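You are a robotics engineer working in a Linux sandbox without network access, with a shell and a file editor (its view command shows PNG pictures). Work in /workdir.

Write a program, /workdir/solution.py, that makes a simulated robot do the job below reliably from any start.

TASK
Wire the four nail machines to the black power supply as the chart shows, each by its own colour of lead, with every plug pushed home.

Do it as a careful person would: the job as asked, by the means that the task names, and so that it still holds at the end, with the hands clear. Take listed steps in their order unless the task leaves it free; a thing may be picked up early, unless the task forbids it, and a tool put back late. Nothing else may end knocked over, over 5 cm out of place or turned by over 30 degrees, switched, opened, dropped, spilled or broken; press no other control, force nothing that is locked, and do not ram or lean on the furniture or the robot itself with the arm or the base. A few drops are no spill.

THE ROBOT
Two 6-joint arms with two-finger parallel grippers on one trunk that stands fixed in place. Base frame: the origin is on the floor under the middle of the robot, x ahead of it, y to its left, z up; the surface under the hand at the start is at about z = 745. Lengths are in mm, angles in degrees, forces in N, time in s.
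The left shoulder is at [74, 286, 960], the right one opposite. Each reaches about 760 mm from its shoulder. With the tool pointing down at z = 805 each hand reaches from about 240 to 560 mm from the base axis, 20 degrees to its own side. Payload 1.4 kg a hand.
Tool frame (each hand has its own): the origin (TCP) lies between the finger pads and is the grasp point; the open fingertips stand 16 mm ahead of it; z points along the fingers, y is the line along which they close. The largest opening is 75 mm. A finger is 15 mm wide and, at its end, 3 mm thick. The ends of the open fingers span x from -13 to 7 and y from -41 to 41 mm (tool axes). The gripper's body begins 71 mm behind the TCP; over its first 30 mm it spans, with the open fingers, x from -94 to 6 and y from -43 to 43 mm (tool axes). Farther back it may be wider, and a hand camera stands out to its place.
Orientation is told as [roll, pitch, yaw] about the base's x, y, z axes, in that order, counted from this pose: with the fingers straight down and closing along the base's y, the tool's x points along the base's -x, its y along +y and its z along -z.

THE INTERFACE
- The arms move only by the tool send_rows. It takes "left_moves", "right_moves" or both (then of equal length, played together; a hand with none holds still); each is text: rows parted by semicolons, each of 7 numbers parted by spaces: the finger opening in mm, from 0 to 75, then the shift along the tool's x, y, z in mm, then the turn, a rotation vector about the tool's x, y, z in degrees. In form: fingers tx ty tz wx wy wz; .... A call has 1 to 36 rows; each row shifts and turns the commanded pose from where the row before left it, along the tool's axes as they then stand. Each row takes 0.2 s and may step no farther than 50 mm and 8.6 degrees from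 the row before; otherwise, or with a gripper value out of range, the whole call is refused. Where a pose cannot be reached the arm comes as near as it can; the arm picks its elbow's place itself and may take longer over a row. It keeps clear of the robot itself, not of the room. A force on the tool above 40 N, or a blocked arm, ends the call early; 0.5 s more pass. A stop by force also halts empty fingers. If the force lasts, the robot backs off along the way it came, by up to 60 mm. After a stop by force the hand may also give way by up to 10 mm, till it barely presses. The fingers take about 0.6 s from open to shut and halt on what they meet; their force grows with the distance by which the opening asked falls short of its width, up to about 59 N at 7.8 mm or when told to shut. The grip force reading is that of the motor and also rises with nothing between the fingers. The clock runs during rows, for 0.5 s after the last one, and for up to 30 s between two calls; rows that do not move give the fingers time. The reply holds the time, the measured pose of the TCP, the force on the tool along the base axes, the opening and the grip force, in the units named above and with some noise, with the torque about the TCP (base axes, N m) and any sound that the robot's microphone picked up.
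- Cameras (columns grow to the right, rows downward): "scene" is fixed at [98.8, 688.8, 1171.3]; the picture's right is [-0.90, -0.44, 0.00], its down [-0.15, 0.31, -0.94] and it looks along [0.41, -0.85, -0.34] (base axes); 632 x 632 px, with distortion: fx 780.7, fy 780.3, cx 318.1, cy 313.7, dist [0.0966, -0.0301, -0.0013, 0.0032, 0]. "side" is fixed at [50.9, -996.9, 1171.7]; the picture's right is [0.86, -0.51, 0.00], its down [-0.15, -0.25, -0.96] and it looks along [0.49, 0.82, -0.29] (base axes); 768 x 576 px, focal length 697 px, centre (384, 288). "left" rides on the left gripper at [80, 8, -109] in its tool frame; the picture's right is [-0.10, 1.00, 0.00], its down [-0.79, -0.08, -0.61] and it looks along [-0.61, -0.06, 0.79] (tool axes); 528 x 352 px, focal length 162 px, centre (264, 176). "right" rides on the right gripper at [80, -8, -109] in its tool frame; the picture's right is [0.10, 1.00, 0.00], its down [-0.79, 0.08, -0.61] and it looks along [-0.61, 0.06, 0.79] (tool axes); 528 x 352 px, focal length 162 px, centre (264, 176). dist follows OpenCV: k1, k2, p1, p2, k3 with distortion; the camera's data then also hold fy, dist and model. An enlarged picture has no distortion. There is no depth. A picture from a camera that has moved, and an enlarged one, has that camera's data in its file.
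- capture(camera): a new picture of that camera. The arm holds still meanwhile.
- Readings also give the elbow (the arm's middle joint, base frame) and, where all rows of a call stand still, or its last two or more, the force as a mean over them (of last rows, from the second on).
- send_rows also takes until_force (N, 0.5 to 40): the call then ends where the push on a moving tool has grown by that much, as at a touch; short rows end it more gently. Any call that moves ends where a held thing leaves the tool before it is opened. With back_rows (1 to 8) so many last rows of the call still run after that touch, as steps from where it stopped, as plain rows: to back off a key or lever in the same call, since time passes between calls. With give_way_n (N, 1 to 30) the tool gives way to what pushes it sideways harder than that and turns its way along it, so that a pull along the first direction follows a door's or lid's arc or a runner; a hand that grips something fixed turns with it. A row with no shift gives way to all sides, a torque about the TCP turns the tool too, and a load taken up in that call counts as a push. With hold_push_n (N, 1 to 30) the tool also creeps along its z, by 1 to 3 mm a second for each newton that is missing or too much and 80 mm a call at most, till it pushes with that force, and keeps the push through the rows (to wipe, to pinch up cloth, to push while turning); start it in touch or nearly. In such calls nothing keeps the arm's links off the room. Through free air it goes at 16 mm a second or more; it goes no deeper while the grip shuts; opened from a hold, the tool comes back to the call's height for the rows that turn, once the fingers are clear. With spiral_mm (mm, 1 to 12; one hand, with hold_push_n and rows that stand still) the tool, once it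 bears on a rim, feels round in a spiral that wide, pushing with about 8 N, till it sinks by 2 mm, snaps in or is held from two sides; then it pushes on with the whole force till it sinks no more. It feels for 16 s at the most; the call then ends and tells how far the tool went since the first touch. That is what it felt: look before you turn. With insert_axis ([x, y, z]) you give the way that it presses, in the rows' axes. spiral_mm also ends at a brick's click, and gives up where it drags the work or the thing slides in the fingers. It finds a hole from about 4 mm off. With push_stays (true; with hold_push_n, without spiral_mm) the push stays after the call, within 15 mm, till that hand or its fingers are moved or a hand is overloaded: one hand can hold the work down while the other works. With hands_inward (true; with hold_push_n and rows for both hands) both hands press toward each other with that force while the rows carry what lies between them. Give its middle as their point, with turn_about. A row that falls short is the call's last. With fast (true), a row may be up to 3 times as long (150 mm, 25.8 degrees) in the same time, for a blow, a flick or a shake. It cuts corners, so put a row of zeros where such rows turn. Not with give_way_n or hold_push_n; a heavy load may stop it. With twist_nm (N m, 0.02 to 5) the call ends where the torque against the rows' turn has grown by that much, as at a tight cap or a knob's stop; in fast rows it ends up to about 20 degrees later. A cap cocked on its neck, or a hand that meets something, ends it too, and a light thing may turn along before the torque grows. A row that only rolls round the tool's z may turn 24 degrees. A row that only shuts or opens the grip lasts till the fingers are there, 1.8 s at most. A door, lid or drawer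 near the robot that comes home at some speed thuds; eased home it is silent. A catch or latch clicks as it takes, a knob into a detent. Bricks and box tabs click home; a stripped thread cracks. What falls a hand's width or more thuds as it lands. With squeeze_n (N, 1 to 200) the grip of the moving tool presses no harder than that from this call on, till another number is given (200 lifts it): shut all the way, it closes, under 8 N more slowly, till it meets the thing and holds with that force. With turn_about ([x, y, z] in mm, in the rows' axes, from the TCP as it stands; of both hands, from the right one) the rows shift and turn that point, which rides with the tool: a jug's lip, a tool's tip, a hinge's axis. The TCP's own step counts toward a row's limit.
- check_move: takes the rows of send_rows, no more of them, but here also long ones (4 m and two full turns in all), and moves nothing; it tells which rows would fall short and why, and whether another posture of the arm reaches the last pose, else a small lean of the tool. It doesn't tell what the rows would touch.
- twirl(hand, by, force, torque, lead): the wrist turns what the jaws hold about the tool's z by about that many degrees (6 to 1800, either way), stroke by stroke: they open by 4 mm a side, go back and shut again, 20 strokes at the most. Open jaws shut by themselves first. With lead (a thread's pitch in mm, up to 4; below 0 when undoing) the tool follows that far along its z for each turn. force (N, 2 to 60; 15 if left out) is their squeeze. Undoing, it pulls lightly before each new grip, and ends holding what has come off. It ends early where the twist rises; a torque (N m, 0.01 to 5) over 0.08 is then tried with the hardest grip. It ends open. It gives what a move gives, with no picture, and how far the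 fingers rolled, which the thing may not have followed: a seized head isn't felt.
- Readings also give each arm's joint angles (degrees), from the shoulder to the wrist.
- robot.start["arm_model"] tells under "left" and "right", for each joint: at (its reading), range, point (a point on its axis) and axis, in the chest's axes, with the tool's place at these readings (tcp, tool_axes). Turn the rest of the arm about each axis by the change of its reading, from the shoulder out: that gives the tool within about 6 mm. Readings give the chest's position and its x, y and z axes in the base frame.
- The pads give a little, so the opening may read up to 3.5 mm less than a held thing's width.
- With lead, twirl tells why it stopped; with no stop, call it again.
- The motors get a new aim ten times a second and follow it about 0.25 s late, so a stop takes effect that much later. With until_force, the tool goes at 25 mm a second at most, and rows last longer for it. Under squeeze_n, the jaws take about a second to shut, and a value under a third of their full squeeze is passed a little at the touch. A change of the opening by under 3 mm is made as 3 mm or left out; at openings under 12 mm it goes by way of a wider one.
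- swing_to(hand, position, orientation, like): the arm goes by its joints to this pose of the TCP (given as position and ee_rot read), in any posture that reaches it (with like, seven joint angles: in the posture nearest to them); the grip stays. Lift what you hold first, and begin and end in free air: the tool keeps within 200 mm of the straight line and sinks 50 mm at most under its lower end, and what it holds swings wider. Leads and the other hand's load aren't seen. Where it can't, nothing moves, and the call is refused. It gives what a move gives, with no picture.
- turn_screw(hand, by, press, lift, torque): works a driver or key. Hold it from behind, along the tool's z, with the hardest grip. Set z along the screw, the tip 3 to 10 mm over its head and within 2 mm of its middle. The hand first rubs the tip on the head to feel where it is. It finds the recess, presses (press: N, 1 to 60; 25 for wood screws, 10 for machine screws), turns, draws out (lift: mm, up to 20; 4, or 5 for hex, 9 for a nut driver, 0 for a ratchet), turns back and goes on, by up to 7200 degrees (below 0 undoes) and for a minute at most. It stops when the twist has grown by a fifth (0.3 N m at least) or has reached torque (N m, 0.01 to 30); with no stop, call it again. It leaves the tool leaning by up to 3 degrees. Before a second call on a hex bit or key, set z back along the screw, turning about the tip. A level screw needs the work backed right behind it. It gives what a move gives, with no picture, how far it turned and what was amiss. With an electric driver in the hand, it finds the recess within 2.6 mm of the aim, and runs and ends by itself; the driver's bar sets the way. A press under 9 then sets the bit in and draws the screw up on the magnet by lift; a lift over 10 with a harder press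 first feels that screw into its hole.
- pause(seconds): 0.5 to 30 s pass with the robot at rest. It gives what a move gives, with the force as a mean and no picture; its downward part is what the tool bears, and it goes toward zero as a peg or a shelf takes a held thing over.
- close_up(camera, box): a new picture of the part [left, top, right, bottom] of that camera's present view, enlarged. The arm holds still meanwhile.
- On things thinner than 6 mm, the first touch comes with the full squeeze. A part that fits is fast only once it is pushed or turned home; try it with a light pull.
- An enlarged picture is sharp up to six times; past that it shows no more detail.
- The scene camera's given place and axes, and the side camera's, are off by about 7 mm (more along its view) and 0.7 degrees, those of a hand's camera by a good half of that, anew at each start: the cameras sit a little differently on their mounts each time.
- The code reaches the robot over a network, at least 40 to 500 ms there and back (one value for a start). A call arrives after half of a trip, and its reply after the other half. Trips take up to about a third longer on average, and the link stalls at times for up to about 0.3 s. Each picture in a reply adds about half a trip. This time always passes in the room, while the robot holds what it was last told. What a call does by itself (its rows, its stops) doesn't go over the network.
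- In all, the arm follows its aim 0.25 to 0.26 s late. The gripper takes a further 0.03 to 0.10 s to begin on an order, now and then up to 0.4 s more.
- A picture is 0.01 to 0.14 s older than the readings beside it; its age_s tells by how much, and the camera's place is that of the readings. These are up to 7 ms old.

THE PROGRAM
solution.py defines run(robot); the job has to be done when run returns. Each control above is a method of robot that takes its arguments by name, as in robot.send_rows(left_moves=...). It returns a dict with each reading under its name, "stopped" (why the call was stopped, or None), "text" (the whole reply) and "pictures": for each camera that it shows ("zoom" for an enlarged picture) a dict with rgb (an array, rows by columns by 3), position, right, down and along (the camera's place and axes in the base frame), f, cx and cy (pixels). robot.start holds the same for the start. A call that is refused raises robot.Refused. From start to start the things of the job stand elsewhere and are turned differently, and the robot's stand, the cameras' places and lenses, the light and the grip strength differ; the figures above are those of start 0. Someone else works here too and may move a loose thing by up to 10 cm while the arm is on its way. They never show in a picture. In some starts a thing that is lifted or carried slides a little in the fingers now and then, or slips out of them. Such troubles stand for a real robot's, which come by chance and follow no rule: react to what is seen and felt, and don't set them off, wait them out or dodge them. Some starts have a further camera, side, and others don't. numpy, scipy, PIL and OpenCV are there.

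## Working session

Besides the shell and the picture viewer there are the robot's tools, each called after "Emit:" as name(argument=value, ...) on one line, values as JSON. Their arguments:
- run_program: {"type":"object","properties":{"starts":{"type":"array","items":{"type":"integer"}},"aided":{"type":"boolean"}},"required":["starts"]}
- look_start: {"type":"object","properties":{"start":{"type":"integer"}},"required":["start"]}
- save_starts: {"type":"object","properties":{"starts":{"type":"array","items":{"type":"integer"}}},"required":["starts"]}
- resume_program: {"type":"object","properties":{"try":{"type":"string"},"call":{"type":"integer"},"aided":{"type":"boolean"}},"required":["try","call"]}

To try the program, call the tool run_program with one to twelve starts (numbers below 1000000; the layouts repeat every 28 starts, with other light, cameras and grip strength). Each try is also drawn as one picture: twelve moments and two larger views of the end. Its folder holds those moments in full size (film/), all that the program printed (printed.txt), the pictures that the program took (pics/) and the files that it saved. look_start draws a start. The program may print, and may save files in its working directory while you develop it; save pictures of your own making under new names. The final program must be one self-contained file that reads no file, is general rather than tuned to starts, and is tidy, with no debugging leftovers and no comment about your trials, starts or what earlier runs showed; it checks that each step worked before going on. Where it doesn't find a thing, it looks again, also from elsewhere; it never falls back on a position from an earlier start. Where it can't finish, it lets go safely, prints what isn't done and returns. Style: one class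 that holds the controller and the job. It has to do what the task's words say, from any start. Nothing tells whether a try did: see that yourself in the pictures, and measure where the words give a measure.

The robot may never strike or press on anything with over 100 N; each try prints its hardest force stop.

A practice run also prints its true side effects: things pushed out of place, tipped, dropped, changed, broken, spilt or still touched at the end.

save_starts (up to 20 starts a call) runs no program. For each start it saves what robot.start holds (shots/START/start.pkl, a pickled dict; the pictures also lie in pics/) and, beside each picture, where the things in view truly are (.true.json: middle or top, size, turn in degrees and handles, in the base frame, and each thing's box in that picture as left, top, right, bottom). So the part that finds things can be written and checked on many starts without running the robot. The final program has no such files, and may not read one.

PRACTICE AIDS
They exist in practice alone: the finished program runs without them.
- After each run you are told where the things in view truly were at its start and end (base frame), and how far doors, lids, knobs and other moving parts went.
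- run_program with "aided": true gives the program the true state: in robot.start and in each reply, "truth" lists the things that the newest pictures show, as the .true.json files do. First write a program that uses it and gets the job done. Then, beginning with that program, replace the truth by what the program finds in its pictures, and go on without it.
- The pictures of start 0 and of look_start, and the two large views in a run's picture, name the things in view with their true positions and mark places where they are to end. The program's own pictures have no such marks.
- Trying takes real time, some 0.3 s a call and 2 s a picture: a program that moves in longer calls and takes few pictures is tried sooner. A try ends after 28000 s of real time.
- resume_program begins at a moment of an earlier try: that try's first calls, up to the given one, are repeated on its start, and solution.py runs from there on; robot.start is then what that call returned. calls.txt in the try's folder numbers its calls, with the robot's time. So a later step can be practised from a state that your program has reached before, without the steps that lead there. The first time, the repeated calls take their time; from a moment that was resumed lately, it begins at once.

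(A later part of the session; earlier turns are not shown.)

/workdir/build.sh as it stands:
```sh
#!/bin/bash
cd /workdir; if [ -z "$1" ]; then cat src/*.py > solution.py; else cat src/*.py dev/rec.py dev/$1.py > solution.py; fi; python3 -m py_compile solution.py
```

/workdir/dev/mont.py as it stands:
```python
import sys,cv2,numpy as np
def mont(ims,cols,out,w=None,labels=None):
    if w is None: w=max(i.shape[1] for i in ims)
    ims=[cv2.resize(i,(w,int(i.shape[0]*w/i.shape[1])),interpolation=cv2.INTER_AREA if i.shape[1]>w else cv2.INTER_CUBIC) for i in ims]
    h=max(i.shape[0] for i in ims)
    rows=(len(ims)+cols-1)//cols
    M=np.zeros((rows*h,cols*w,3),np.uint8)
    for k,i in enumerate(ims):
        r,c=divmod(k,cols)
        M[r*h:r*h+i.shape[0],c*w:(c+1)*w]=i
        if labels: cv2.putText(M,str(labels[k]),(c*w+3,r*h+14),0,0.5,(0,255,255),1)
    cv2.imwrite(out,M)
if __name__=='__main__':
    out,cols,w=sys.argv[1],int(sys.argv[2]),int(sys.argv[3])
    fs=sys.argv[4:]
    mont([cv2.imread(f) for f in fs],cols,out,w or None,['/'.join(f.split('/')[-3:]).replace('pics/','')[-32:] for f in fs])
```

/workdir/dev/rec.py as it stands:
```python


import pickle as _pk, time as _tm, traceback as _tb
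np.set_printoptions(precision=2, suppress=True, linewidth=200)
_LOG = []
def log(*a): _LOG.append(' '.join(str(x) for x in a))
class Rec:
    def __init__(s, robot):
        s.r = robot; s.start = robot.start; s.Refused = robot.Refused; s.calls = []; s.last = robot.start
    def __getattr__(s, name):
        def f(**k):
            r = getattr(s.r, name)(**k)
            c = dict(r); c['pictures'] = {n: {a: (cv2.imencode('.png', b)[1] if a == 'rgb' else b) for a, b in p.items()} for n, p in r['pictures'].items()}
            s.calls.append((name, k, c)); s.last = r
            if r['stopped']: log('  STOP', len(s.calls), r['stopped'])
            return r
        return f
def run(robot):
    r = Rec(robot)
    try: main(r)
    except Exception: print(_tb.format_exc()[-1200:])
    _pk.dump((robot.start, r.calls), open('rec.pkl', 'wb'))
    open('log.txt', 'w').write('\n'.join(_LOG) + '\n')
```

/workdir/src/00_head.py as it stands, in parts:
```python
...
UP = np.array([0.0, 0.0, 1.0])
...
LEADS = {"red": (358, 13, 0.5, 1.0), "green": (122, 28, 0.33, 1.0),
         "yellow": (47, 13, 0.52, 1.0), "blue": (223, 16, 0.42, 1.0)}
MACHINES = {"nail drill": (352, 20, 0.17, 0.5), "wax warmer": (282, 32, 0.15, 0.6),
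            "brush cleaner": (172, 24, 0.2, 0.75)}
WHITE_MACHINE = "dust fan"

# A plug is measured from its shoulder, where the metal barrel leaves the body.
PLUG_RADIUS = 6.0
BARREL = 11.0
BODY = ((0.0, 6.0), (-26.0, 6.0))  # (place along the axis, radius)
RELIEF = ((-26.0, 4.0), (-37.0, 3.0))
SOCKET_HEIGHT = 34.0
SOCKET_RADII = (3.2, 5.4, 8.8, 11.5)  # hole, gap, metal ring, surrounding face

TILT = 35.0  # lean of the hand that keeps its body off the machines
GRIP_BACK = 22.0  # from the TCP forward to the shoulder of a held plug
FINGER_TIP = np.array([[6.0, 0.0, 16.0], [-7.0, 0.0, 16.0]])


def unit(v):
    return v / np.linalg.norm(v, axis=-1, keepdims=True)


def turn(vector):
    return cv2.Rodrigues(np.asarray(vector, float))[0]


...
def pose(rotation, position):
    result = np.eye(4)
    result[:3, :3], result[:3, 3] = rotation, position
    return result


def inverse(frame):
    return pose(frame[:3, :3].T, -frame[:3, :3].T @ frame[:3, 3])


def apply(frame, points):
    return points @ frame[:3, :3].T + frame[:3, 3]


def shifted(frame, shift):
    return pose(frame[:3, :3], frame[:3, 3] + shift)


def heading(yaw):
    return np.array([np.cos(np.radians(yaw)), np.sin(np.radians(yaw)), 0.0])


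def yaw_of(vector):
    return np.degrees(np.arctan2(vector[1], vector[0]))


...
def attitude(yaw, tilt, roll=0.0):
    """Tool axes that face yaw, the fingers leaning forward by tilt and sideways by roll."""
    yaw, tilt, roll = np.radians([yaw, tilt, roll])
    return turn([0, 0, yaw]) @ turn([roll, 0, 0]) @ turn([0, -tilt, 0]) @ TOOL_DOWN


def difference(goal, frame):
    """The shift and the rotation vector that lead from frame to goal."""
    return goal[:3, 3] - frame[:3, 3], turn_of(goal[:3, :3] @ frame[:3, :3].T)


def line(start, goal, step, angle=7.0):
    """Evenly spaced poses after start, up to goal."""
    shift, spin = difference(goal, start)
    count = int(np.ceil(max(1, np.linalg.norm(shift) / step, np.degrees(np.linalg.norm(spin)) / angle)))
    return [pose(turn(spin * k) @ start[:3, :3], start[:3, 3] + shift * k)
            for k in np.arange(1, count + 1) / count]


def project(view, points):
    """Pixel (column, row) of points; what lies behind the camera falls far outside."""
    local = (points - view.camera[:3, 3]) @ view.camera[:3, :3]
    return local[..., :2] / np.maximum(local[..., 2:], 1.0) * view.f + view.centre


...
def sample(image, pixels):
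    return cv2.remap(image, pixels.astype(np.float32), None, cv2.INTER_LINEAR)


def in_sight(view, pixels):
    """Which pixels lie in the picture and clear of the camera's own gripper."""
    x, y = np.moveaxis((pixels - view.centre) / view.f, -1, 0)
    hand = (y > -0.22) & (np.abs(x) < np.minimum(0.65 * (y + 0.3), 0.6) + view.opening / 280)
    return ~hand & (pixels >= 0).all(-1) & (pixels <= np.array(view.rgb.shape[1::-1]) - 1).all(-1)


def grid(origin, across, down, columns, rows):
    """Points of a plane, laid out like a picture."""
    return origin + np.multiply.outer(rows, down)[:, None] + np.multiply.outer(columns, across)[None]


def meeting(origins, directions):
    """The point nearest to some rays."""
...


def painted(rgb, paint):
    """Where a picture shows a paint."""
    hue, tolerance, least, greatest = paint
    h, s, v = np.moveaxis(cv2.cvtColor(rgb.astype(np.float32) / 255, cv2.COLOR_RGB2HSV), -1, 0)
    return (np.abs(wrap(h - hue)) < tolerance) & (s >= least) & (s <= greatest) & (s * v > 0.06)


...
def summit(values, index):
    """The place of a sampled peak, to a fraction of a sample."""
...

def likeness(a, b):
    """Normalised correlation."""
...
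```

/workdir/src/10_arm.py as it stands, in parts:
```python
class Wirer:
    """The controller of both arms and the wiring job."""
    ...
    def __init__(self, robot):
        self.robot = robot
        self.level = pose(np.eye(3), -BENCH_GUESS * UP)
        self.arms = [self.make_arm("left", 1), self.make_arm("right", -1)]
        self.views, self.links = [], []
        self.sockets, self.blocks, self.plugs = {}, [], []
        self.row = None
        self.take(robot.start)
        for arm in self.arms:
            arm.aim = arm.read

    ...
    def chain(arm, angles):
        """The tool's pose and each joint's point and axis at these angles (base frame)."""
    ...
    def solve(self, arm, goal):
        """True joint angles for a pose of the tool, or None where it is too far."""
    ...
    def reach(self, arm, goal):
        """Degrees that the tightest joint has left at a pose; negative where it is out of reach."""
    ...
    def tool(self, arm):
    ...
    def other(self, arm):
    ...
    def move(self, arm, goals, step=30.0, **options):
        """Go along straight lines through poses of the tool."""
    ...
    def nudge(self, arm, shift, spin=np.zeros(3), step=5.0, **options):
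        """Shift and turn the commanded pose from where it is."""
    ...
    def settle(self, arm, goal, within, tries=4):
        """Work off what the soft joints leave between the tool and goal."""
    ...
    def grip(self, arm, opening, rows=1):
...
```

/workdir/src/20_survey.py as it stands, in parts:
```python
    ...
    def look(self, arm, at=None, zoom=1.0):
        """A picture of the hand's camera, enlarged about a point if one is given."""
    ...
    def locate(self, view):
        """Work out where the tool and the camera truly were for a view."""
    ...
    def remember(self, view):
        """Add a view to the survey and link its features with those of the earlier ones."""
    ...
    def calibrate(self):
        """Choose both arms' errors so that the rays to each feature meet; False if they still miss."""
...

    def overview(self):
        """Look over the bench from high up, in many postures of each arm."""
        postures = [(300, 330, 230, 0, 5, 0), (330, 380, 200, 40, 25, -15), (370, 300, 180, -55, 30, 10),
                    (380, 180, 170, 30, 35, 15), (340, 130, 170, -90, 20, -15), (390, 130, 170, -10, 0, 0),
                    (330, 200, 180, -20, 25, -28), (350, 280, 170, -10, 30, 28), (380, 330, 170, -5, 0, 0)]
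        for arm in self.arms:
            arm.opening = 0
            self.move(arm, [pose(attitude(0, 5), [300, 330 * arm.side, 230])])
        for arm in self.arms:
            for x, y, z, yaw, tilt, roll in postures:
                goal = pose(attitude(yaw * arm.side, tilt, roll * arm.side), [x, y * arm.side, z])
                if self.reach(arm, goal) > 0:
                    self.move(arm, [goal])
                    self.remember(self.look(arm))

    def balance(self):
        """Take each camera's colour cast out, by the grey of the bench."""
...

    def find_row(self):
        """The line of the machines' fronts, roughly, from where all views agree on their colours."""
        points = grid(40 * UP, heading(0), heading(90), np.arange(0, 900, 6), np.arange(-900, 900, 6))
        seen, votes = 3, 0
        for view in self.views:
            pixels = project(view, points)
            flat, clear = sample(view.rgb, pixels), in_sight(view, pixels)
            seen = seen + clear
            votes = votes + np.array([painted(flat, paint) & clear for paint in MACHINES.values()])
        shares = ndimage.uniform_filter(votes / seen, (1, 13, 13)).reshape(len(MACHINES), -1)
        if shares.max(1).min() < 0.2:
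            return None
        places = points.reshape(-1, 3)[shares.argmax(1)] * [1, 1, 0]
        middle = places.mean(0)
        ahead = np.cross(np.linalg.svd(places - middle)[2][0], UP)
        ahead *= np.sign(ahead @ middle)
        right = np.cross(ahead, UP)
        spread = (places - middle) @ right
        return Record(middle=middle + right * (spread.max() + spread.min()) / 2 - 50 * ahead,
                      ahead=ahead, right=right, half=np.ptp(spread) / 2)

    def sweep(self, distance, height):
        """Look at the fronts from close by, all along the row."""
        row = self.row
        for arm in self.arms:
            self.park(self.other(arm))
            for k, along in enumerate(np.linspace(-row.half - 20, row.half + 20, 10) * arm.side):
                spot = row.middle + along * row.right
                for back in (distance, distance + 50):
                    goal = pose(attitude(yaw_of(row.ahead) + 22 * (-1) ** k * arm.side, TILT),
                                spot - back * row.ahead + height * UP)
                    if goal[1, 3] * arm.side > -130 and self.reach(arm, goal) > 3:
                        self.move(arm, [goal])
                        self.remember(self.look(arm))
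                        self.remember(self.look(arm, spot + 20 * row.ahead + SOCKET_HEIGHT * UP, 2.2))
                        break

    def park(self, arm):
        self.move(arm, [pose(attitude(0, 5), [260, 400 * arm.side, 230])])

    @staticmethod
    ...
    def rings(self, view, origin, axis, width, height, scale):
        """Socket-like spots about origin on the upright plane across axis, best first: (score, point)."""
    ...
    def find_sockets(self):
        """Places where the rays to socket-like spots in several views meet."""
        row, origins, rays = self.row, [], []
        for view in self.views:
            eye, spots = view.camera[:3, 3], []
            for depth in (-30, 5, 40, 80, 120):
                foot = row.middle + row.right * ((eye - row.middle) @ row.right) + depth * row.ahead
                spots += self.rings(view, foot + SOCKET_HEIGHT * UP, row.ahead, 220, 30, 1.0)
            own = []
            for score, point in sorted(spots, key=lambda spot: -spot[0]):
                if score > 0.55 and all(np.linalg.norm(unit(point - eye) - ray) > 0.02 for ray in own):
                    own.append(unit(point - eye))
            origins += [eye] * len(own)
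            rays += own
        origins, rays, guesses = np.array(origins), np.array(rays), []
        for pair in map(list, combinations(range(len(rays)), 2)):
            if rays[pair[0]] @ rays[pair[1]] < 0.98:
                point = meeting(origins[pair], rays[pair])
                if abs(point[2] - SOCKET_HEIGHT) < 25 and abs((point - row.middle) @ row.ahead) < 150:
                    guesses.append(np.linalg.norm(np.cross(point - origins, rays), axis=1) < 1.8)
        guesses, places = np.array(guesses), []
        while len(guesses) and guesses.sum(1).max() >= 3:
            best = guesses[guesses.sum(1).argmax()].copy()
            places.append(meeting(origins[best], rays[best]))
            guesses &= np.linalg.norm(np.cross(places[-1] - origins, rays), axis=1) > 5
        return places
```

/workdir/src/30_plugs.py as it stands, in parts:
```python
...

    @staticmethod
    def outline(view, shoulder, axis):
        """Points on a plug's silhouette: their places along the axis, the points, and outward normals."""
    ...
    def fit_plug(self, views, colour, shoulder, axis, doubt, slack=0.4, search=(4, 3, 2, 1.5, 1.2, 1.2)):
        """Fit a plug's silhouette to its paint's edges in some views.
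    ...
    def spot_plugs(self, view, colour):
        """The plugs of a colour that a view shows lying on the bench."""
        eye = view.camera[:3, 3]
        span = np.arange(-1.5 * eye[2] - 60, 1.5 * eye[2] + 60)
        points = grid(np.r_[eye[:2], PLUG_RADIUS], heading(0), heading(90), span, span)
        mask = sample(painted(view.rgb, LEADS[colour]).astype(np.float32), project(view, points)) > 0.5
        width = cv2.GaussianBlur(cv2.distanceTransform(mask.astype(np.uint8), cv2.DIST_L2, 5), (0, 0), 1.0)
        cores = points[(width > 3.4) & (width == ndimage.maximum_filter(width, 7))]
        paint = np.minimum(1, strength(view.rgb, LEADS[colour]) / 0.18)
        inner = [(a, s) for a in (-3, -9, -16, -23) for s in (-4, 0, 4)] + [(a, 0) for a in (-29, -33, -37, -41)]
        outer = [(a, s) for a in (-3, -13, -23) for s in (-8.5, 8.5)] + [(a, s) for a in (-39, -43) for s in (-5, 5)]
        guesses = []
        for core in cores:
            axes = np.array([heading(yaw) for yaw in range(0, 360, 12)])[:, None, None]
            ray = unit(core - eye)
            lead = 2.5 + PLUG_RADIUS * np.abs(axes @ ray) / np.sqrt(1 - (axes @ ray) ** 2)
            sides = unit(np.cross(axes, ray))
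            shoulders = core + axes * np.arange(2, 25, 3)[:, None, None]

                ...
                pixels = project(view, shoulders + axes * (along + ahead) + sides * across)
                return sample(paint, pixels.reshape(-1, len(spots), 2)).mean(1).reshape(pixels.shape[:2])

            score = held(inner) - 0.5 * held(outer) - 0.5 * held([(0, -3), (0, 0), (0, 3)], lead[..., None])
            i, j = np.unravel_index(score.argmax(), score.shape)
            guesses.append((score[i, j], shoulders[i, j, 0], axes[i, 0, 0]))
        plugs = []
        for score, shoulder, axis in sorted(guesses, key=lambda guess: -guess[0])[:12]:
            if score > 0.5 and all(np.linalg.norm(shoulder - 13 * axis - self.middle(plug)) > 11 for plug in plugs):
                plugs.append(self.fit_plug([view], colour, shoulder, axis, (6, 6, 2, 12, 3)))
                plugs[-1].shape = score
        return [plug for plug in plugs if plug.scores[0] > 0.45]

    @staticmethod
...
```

View /workdir/tmp/m1.png

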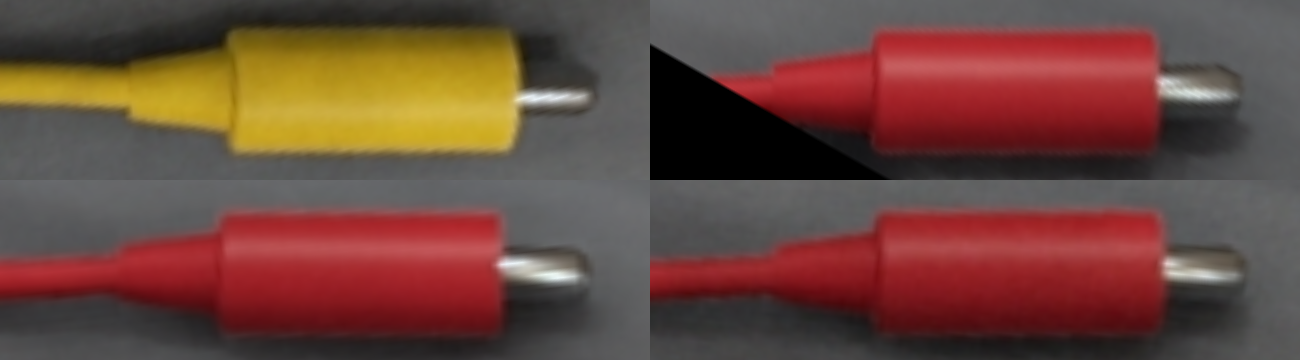

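```bash
cd /workdir; python3 - <<'E'
s=open('src/00_head.py').read()
s=s.replace("BARREL = 11.0","BARREL = 9.0").replace("(-26.0, 6.0)","(-28.0, 6.0)").replace("((-26.0, 4.0), (-37.0, 3.0))","((-28.0, 4.1), (-38.0, 2.8))")
s=s.replace('''def painted(''','''def crossings(origins, rays, height, within):
    """Points near a height in which three or more rays meet, the best supported first."""
    origins, rays, support, places = np.array(origins), np.array(rays), [], []
    for pair in map(list, combinations(range(len(rays)), 2)):
        if rays[pair[0]] @ rays[pair[1]] < 0.97:
            point = meeting(origins[pair], rays[pair])
            if abs(point[2] - height) < within:
                support.append(np.linalg.norm(np.cross(point - origins, rays), axis=1) < 1.8)
    support = np.array(support)
    while len(support) and support.sum(1).max() >= 3:
        best = support[support.sum(1).argmax()].copy()
        point = meeting(origins[best], rays[best])
        if (rays[best] @ rays[best].T).min() < 0.97:
            places.append(point)
        support &= ~best & (np.linalg.norm(np.cross(point - origins, rays), axis=1) > 5)
    return places


def painted(''')
s=s.replace('''[-7.0, 0.0, 16.0]])
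''','''[-7.0, 0.0, 16.0]])
# Balls (x, y, z, radius) in tool axes that cover the fingers, the gripper's body, the wrist and the camera.
HAND = np.array([(x, side * y, z, r) for side in (-1, 1) for x, y, z, r in (
    (3, 13, 13, 3), (-5, 13, 13, 3), (-22, 18, -8, 4), (-42, 24, -31, 5), (-78, 30, -53, 6), (0, 20, -25, 6),
    (0, 30, -55, 6), (-84, 34, -80, 11), (-44, 34, -80, 11), (-4, 34, -80, 11), (-44, 0, -125, 33),
    (-44, 0, -170, 42), (35, 4, -120, 9), (87, 6, -118, 20))], float)
''')
open('src/00_head.py','w').write(s)
s=open('src/20_survey.py').read()
a=s.index('    def find_row'); b=s.index('    @staticmethod\n    def ringness')
s=s[:a]+'''    def find_row(self):
        """The line of the machines' fronts, roughly, from where the views agree on their colours."""
        points = grid(np.zeros(3), heading(0), heading(90), np.arange(0, 900, 6), np.arange(-900, 900, 6))
        shares = []
        for height in (12, 50):
            seen, votes = 3, 0
            for view in self.views:
                pixels = project(view, points + height * UP)
                flat, clear = sample(view.rgb, pixels), in_sight(view, pixels)
                seen = seen + clear
                votes = votes + np.array([painted(flat, paint) & clear for paint in MACHINES.values()])
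            shares.append(ndimage.uniform_filter(votes / seen, (1, 3, 3)))
        shares = ndimage.uniform_filter(np.min(shares, axis=0), (1, 9, 9)).reshape(len(MACHINES), -1)
        if shares.max(1).min() < 0.15:
            return None
        points, places = points.reshape(-1, 3), []
        for share in shares:
            near = np.linalg.norm(points - points[share.argmax()], axis=1) < 90
            places.append(points[near & (share > 0.7 * share.max())].mean(0))
        middle = np.mean(places, axis=0)
        ahead = np.cross(np.linalg.svd(places - middle)[2][0], UP)
        ahead *= np.sign(ahead @ middle)
        right = np.cross(ahead, UP)
        spread = (places - middle) @ right
        self.dbg2 = shares.max(1), np.array(places)[:, :2].ravel()
        return Record(middle=middle + right * (spread.max() + spread.min()) / 2 - 25 * ahead,
                      ahead=ahead, right=right, half=np.ptp(spread) / 2)

    def sweep(self, distance, height):
        """Look at the fronts from close by, all along the row."""
        row = self.row
        for arm in self.arms:
            self.park(self.other(arm))
            for k, along in enumerate(np.linspace(-row.half - 40, row.half + 40, 11) * arm.side):
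                spot = row.middle + along * row.right
                for back, roll in product((distance, distance + 50), (0, 25)):
                    goal = pose(attitude(yaw_of(row.ahead) - 22 * (-1) ** k * arm.side, TILT, -roll * arm.side),
                                spot - back * row.ahead + height * UP)
                    if goal[1, 3] * arm.side > -90 and self.reach(arm, goal) > 3:
                        self.move(arm, [goal])
                        self.remember(self.look(arm))
                        self.remember(self.look(arm, spot + 20 * row.ahead + SOCKET_HEIGHT * UP, 2.2))
                        break

'''+s[b:]
a=s.index('        origins, rays, guesses = np.array(origins)')
s=s[:a]+'''        return [place for place in crossings(origins, rays, SOCKET_HEIGHT, 25)
                if abs((place - row.middle) @ row.ahead) < 150]

    def facing(self, point, axis, count):
        """The survey's sharpest views of a spot on a front."""
        def sharpness(view):
            way = point - view.camera[:3, 3]
            return in_sight(view, project(view, point)) * view.f * (unit(way) @ axis) / np.linalg.norm(way)
        return [view for view in sorted(self.views, key=sharpness)[-count:] if sharpness(view) > 0]

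    def front_of(self, place):
        """Whose front a socket is in, by the colour beside it."""
        points = grid(place, self.row.right, UP, np.r_[-28:-13:2, 14:29:2], np.arange(-8, 5, 3))
        colour = np.median([sample(view.rgb, project(view, points)) for view in self.facing(place, self.row.ahead, 4)],
                           axis=(0, 1, 2)).reshape(1, 1, 3)
        names = [name for name, paint in MACHINES.items() if painted(colour, paint).all()]
        self.dbg3.append(colour.ravel())
        return names[0] if names else WHITE_MACHINE if colour.mean() > 85 else SUPPLY

    def front_axis(self, place):
        """The way into a machine: the turn of its front at which all views show its name alike."""
        views = self.facing(place, self.row.ahead, 7)
        yaws, scores = yaw_of(self.row.ahead) + np.arange(-20, 20.1, 1.0), []
        for yaw in yaws:
            points = grid(place + heading(yaw), heading(yaw - 90), UP, np.arange(-48, 48.1), np.arange(10, 29))
            pixels = [project(view, points) for view in views]
            faces = [ndimage.gaussian_gradient_magnitude(sample(view.rgb, p).mean(2), 1) for view, p in zip(views, pixels)]
            if not scores:
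                clear = [ndimage.binary_erosion(in_sight(view, p), iterations=4, border_value=1) for view, p in zip(views, pixels)]
            scores.append(sum(likeness(a[m & n], b[m & n]) * np.mean(m & n)
                              for (a, m), (b, n) in combinations(zip(faces, clear), 2) if (m & n).any()))
        return heading(yaws[0] + summit(scores, int(np.argmax(scores))))

    def level_bench(self, sockets):
        """Tilt and shift the frame so that plugs and sockets lie at their heights; returns that motion."""
        points = [place - SOCKET_HEIGHT * UP for place in sockets]
        height = np.median(points, axis=0)[2]
        self.reframe(pose(np.eye(3), -height * UP))
        points = [point - height * UP for point in points]
        for colour in LEADS:
            seen = [(view.camera[:3, 3], unit(self.middle(plug) - view.camera[:3, 3]))
                    for view in self.views if view.f < 1.1 * view.arm.f
                    for plug in self.spot_plugs(view, colour) if plug.scores[0] > 0.75]
            if seen:
                points += [place - PLUG_RADIUS * UP for place in crossings(*zip(*seen), PLUG_RADIUS, 15)[:2]]
        points = np.array(points)
        middle = points.mean(0) * [1, 1, 0]
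        terms, weights = np.c_[(points - middle)[:, :2], np.ones(len(points))], np.ones(len(points))
        for _ in range(8):
            plane = np.linalg.solve(terms.T * weights @ terms + np.diag([600, 600, 0]), terms.T * weights @ points[:, 2])
            weights = 1 / (1 + (points[:, 2] - terms @ plane) ** 2)
        self.dbg4 = height, np.degrees(plane[:2]), points[:, 2] - terms @ plane
        rotation = turn([-plane[1], plane[0], 0])
        motion = pose(rotation, middle - rotation @ (middle + plane[2] * UP))
        self.reframe(motion)
        return motion @ pose(np.eye(3), -height * UP)

    def reframe(self, motion):
        self.level = motion @ self.level
        for view in self.views:
            self.locate(view)

    def map_station(self):
        """Name the sockets and note the bodies they are in; False unless all eight were found."""
        fronts = {}
        self.dbg3 = []
        for place in self.find_sockets():
            fronts.setdefault(self.front_of(place), []).append(place)
        names = [*MACHINES, WHITE_MACHINE]
        if any(name not in fronts for name in names) or len(fronts.get(SUPPLY, [])) < 4:
            return False
        outlets = sorted(fronts[SUPPLY][:4], key=lambda place: place @ self.row.right)
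        if np.ptp(np.diff(outlets, axis=0), axis=0).max() > 6:
            return False
        places = np.array([fronts[name][0] for name in names] + outlets)
        inlets, outlets = apply(self.level_bench(places), places).reshape(2, 4, 3)
        right = np.linalg.svd((inlets - inlets.mean(0)) * [1, 1, 0])[2][0]
        self.row.right = right * np.sign(right @ self.row.right)
        self.row.ahead, self.row.middle = np.cross(UP, self.row.right), inlets.mean(0) * [1, 1, 0]
        self.inlets = [Record(name=name, centre=place, axis=self.front_axis(place), size=MACHINE_SIZE, plug=None)
                       for name, place in zip(names, inlets)]
        axis = unit(np.cross(UP, [-3, -1, 1, 3] @ outlets))
        self.outlets = [Record(name=f"outlet {k + 1}", centre=place, axis=axis, size=OUTLET_SIZE, plug=None)
                        for k, place in enumerate(outlets)]
        return True

    def survey(self):
        """Calibrate the arms and map the station, looking again from elsewhere if need be."""
        for attempt, (distance, height) in enumerate([(60, 130), (100, 140), (30, 150)]):
            if attempt != 1 or self.row is None:
                self.overview(25 * attempt)
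                if not self.calibrate():
                    continue
                self.balance()
                self.row = self.find_row()
            if self.row is not None:
                self.sweep(distance, height)
                if self.calibrate() and self.map_station():
                    return True
        return False

'''
s=s.replace("def overview(self):","def overview(self, higher):").replace("[x, y * arm.side, z])","[x, y * arm.side, z + higher])")
open('src/20_survey.py','w').write(s)
s=open('src/00_head.py').read()
s=s.replace('WHITE_MACHINE = "dust fan"\n','''WHITE_MACHINE, SUPPLY = "dust fan", "power supply"
''').replace('''surrounding face
''','''surrounding face
# Blocks behind a socket: half their width, from and to which depth, height.
MACHINE_SIZE = ((55, 1, 110, 66), (45, 8, 85, 106))
OUTLET_SIZE = ((32, 1, 220, 66),)
PLUGGED_SIZE = ((6, -45, 0, 41),)
''')
open('src/00_head.py','w').write(s)
s=open('src/10_arm.py').read()
s=s.replace("self.sockets, self.blocks, self.plugs = {}, [], []","self.inlets, self.outlets = [], []")
s+='''    def clearance(self, goal, spare=None):
        """The hand's least distance from the machines, the supply and their plugs, but for that in spare."""
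        centres, least = apply(goal, HAND[:, :3]), 99.0
        for socket in self.inlets + self.outlets:
            if np.linalg.norm(socket.centre - goal[:3, 3]) < 330:
                depth = (centres - socket.centre) @ socket.axis
                across = np.abs((centres - socket.centre) @ np.cross(socket.axis, UP))
                for half, front, back, top in socket.size + PLUGGED_SIZE * bool(socket.plug and socket is not spare):
                    out = np.array([across - half, np.maximum(front - depth, depth - back), centres[:, 2] - top])
                    least = min(least, np.min(np.linalg.norm(np.maximum(out, 0), axis=0) - HAND[:, 3]))
        return least

    def swing(self, arm, start, goal):
        """Poses on the straight line from start to goal, turning the way that the wrist can."""
        first, last = self.solve(arm, start), self.solve(arm, goal)
        if first is None or last is None:
            return line(start, goal, 40, 16)
        count = int(max(np.degrees(np.abs(last - first).max()) / 15, np.linalg.norm((goal - start)[:3, 3]) / 55)) + 1
        return [pose((self.level @ self.chain(arm, first + k * (last - first))[0])[:3, :3],
                     (start + k * (goal - start))[:3, 3]) for k in np.arange(1, count + 1) / count]

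    def travel(self, arm, goal):
        """Go to a pose by the lowest way that the arm can follow clear of the station."""
        start, routes = self.tool(arm), []
        for height, retreat in product((75, 110, 150), (0, 50, 100)):
            back = -retreat * self.row.ahead if self.row else 0
            ends = [shifted(end, max(0, height - end[2, 3]) * UP + back * (self.clearance(end) < 60))
                    for end in (start, goal)]
            route = [ends[0], *self.swing(arm, *ends), goal]
            flaw = max(max(0, 15 - self.clearance(stop)) + max(0, -self.reach(arm, stop)) / 10 for stop in route[:-1])
            routes.append((flaw, len(routes), route))
            if flaw == 0:
                break
        route = min(routes)[2]
        return self.move(arm, [b for a, b in zip([start] + route, route) if np.abs(a - b).max() > 0.01 or b is goal])

    def park(self, arm):
        goal = pose(attitude(0, 5), [260, 420 * arm.side, 230])
        if np.linalg.norm((self.tool(arm) - goal)[:3, 3]) > 30:
            self.travel(arm, goal)

'''
open('src/10_arm.py','w').write(s)
s=open('src/30_plugs.py').read()
s=s.replace("(-3, -9, -16, -23) for s in (-4, 0, 4)] + [(a, 0) for a in (-29, -33, -37, -41)]","(-3, -10, -18, -25) for s in (-4, 0, 4)] + [(a, 0) for a in (-31, -35, -39, -43)]").replace("(-3, -13, -23)","(-3, -14, -25)").replace("(-39, -43) for s in (-5, 5)","(-40, -44) for s in (-5, 5)").replace("13 * axis","14 * axis")
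s=s.replace("        return [plug for plug in plugs if plug.scores[0] > 0.45]","""        return [plug for plug in plugs if plug.scores[0] > 0.45
                and in_sight(view, project(view, plug.shoulder + np.outer([8, -44], plug.axis))).all()]""")
open('src/30_plugs.py','w').write(s)
E
cat > dev/x.py <<'E'
def truth(r, name):
    return [(t['centre'], t.get('yaw'), t.get('tilt')) for t in r.last.get('truth', []) if t['name'] == name]
def main(r):
    w = Wirer(r); t = _tm.process_time()
    ok = w.survey(); log(ok, _tm.process_time() - t, w.dbg2, w.dbg3, w.dbg4)
    for s in w.inlets + w.outlets: log(s.name, s.centre, round(yaw_of(s.axis), 1))
    L, R = w.arms
    w.park(R)
    w.travel(L, pose(attitude(0, 0), [420, 20, 130]))
    ps = w.spot_plugs(w.look(L), 'green'); log([(p.shoulder, yaw_of(p.axis), p.scores) for p in ps])
    p = max(ps, key=lambda p: p.shoulder[0])
    def grasp(p): return pose(attitude(yaw_of(p.axis), TILT), p.shoulder - GRIP_BACK * p.axis + 10.5 * UP)
    L.opening = 26; vs = []
    for h in (75, 25):
        (w.travel(L, shifted(grasp(p), h * UP)) if h > 50 else w.move(L, [shifted(grasp(p), h * UP)]))
        vs.insert(0, w.look(L, w.middle(p), 4))
        p = w.fit_plug(vs, 'green', p.shoulder, p.axis, (4, 4, 2, 5, 1.5)); log(p)
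    G = grasp(p)
    w.move(L, [shifted(G, 6 * UP)]); w.settle(L, shifted(G, 6 * UP), 0.8)
    for k in range(5):
        w.nudge(L, -2 * UP); log('down', -difference(G, w.tool(L))[0], L.force)
    w.look(L, w.middle(p), 5)
    w.grip(L, 0, 2); log('grip', L.width, r.last['left_grip_force'], -difference(G, w.tool(L))[0])
    T = w.tool(L); sh = apply(inverse(T), p.shoulder); ax = T[:3, :3].T @ p.axis; log('inhand', sh, ax); sh[1] = ax[1] = 0
    w.look(L, w.middle(p), 5)
    s = w.inlets[3]
    def at(gap, up=0):
        Q = attitude(yaw_of(s.axis), np.degrees(np.arctan2(ax[2], -ax[0])))
        return pose(Q, s.centre - (gap + BARREL) * s.axis + up * UP - Q @ sh)
    w.travel(L, at(40, 25))
    w.travel(R, pose(attitude(80, 45), s.centre - 90 * s.axis + 150 * w.row.right + 45 * UP))
    def inspect():
        T = w.tool(L); m = apply(T, sh - 14 * ax)
        vs = [w.look(L, m, 5), w.look(R, m, 6)]; T = vs[0].tool
        q = w.fit_plug(vs, 'green', apply(T, sh), T[:3, :3] @ ax, (3, 1, 3, 1, 8), slack=1.5)
        log('inhand', apply(inverse(T), q.shoulder), T[:3, :3].T @ q.axis, q.scores, q.shoulder - s.centre, truth(r, 'green plug'))
        return apply(inverse(T), q.shoulder), T[:3, :3].T @ q.axis
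    sh, ax = inspect()
    w.look(L, s.centre, 4)
    for gap, up in ((40, 0), (30, -12), (20, 0), (6, 0)):
        w.move(L, [at(gap, up)]); v = w.look(L, s.centre, 5); log(gap, up, [(round(a, 2), b - s.centre) for a, b in w.rings(v, s.centre, s.axis, 6, 6, 3)])
    w.settle(L, at(4), 0.5, 6)
    F = np.array([s.axis, np.cross(UP, s.axis), UP])
    def state(tag):
        T = w.tool(L); log(tag, F @ (apply(T, sh) - s.centre), F @ (apply(T, sh + BARREL * ax) - s.centre), np.degrees(difference(T, at(0))[1]), L.force, r.last.get('sound', ''), r.last['text'].split('\n')[-1][:80] if 'chest axes' not in r.last['text'].split('\n')[-1] else '')
    state('pre')
    for k in range(16):
        ok = w.nudge(L, 2.5 * s.axis); state(k)
        if k % 4 == 3: w.look(R, s.centre - 15 * s.axis, 6); log(truth(r, 'green plug'))
        if not ok or L.force @ s.axis < -30: break
    w.nudge(L, -(L.aim - L.read)[:3, 3]); state('relax')
    w.grip(L, 26, 2); state('open')
    w.move(L, [shifted(w.tool(L), 40 * UP - 15 * s.axis)])
    w.look(L, s.centre, 5); w.look(R, s.centre - 15 * s.axis, 6); log(truth(r, 'green plug'))
E
./build.sh x
```

```text
(no output)
```

Emit:
run_program(starts=[0], aided=true)

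```text
start 0: the program ran to its end; ended at 517 s after 263 calls; force stops 0; side effects: none; picture: runs/006_start0/film.png
truly, at the start (base frame, mm): red lead middle [439.0, -313.0, 747.0]; red plug middle [430.0, -143.0, 751.0], turned 176.0 degrees; red plug middle [474.0, -147.0, 751.0], turned 0.0 degrees; green lead middle [340.0, 187.0, 747.0]; green plug middle [332.0, 17.0, 751.0], turned 155.0 degrees; green plug middle [377.0, 21.0, 751.0], turned -179.0 degrees; yellow lead middle [377.0, 120.0, 748.0]; yellow plug middle [357.0, -49.0, 751.0], turned 2.0 degrees; yellow plug middle [402.0, -48.0, 751.0], turned 3.0 degrees; blue lead middle [325.0, -359.0, 747.0]; blue plug middle [343.0, -190.0, 751.0], turned -13.0 degrees; blue plug middle [387.0, -201.0, 751.0], turned -13.0 degrees; wax warmer middle [573.0, -286.0, 796.0], turned -88.0 degrees; dust fan middle [560.0, 104.0, 779.0], turned -88.0 degrees; brush cleaner middle [579.0, -436.0, 797.0], turned -88.0 degrees; nail drill middle [555.0, 254.0, 791.0], turned -88.0 degrees
truly, at the end (base frame, mm): red lead middle [439.0, -313.0, 747.0]; red plug middle [430.0, -143.0, 751.0], turned 176.0 degrees; red plug middle [474.0, -147.0, 751.0], turned 0.0 degrees; green lead middle [349.0, 193.0, 749.0]; green plug middle [332.0, 17.0, 751.0], turned 67.0 degrees; green plug middle [493.0, 104.0, 773.0], turned 147.0 degrees; yellow lead middle [376.0, 120.0, 748.0]; yellow plug middle [357.0, -49.0, 751.0], turned 3.0 degrees; yellow plug middle [401.0, -48.0, 751.0], turned 4.0 degrees; blue lead middle [325.0, -359.0, 747.0]; blue plug middle [343.0, -190.0, 751.0], turned -13.0 degrees; blue plug middle [387.0, -201.0, 751.0], turned -13.0 degrees; dust fan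 middle [560.0, 104.0, 779.0], turned -88.0 degrees; nail drill middle [555.0, 254.0, 791.0], turned -88.0 degrees; power supply middle [691.0, -86.0, 779.0], turned -88.0 degrees; wax warmer middle [573.0, -286.0, 796.0], turned -88.0 degrees
```

```bash
cd /workdir; cat runs/006_start*/log.txt; python3 dev/mont.py tmp/m1.png 4 400 $(ls runs/006_start0/pics/*.png | tail -16)
```

```text
True 218.41426609400003 (array([0.79, 0.81, 0.78]), array([ 534.34,  261.5 ,  544.12, -271.83,  560.56, -448.19])) [array([30. , 30.5, 32. ]), array([126., 125., 119.]), array([25., 26., 28.]), array([25., 26., 28.]), array([24., 25., 27.]), array([137.,  97., 103.]), array([48., 84., 84.]), array([68., 56., 79.])] (np.float64(-5.51852904642659), array([-1.11, -0.04]), array([-0.58,  0.05, -0.39, -1.13,  0.02,  0.21,  0.2 ,  0.16,  0.74,  0.07,  1.23,  1.16,  0.04, -0.21, -0.29, -0.62]))
nail drill [497.58 253.4   33.41] 1.9
wax warmer [ 517.03 -288.33   34.05] 2.0
brush cleaner [ 523.37 -438.54   33.6 ] 2.6
dust fan [502.67 102.81  32.86] 1.4
outlet 1 [567.74 -27.54  34.01] 2.1
outlet 2 [568.84 -69.55  34.2 ] 2.1
outlet 3 [ 570.52 -111.65   34.19] 2.1
outlet 4 [ 572.33 -153.74   34.16] 2.1
[(array([319.98,   3.04,   4.86]), np.float64(-84.97387419279917), array([0.92])), (array([364.9 ,   6.97,   5.37]), np.float64(-84.9652173628139), array([0.95]))]
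namespace(colour='green', shoulder=array([367.05,   8.23,   5.47]), axis=array([ 0.09, -1.  , -0.01]), scores=array([1.]))
namespace(colour='green', shoulder=array([366.85,   8.45,   4.84]), axis=array([ 0.09, -1.  , -0.01]), scores=array([1., 1.]))
down [ 1.44 -0.38  6.  ] [-0.4  0.1  0.7]
down [ 1.27 -0.39  4.61] [-0.5  0.2  1.2]
down [ 1.68 -0.76  2.59] [ 0.5 -0.3  0.5]
down [ 2.31 -0.73  0.86] [-3.9  2.4  4.9]
down [ 2.31 -0.67  0.95] [-2.4  1.9  3.7]
grip 11.1 58.8 [ 3.32 -1.32  1.5 ]
inhand [-9.56 -3.31 21.74] [-0.81 -0.    0.59]
inhand [-10.61  -0.25  22.48] [-0.81 -0.    0.59] [0.81 0.12] [-48.58  -3.5   27.54] [([332.0, 17.0, 751.0], 16.0, 90), ([452.0, 99.0, 806.0], 96.0, 90)]
40 0 []
30 -12 []
20 0 []
6 0 []
pre [-13.82   0.14  -1.55] [-4.82  0.13 -1.57] [ 0.07  0.16 -0.02] [ 0.  -0.3 -1.2]  
0 [-12.46   0.7   -0.75] [-3.46  0.7  -0.78] [0.14 0.17 0.04] [-1.5  0.1  0.6]  
1 [-8.85 -0.09  1.61] [ 0.15 -0.08  1.63] [-0.02 -0.13  0.12] [-3.4  1.   0.1]  
2 [-7.95  0.14  1.23] [1.05 0.11 1.2 ] [ 0.05  0.19 -0.12] [-4.1  0.9 -1.5]  
3 [-7.58  0.21  0.63] [1.42 0.18 0.54] [ 0.2   0.6  -0.19] [-3.1  1.1 -0.2]  
[([332.0, 17.0, 751.0], 67.0, 90), ([492.0, 101.0, 779.0], 88.0, 90)]
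4 [-7.02  0.26 -0.04] [ 1.97  0.21 -0.18] [ 0.29  0.9  -0.32] [-4.7  0.8  0.9]  
5 [-6.99  0.38  0.05] [ 2.01  0.31 -0.17] [ 0.45  1.41 -0.4 ] [-4.5  2.4  1.1]  
6 [-6.89  0.52  0.06] [ 2.11  0.43 -0.22] [ 0.61  1.81 -0.57] [-4.9  0.6  2.1]  
7 [-6.72  0.48  0.02] [ 2.27  0.36 -0.34] [ 0.77  2.32 -0.75] [-6.2  1.1  3.5]  
[([332.0, 17.0, 751.0], 67.0, 90), ([493.0, 101.0, 779.0], 63.0, 88)]
8 [-6.55  0.8  -0.12] [ 2.44  0.64 -0.56] [ 0.86  2.84 -0.98] [-8.6  1.8  4.6]  
9 [-6.41  0.84  0.04] [ 2.57  0.69 -0.45] [ 1.03  3.13 -0.96] [-7.2  1.2  3.9]  
10 [-6.43  1.01 -0.15] [ 2.55  0.83 -0.7 ] [ 1.12  3.53 -1.1 ] [-7.4  0.7  4.2]  
11 [-6.    1.63  0.04] [ 2.97  1.45 -0.61] [ 1.38  4.13 -1.12] [-8.6  0.8  3.8]  
[([332.0, 17.0, 751.0], 67.0, 90), ([493.0, 102.0, 780.0], 39.0, 86)]
12 [-5.9   1.61 -0.26] [ 3.07  1.43 -0.97] [ 1.56  4.54 -1.21] [-9.   1.5  6. ]  
13 [-5.82  1.85 -0.28] [ 3.14  1.65 -1.09] [ 1.84  5.23 -1.34] [-11.2   2.1   8.6]  
14 [-5.54  2.11 -0.39] [ 3.42  1.89 -1.28] [ 1.94  5.73 -1.48] [-13.7   2.9   8.1]  
15 [-5.45  2.07 -0.28] [ 3.49  1.83 -1.23] [ 2.04  6.13 -1.62] [-12.2   0.5   9. ]  
[([332.0, 17.0, 751.0], 67.0, 90), ([493.0, 102.0, 780.0], 22.0, 84)]
relax [-6.55  1.7   0.24] [2.44 1.59 0.09] [-0.38  0.94 -0.67] [ 2.8 -2.2 -0.4]  
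open [-5.91  2.53  0.17] [3.09 2.46 0.02] [-0.06  0.94 -0.44] [1.3 0.1 0.4]  
[([332.0, 17.0, 751.0], 67.0, 90), ([493.0, 104.0, 773.0], 147.0, 102)]
```

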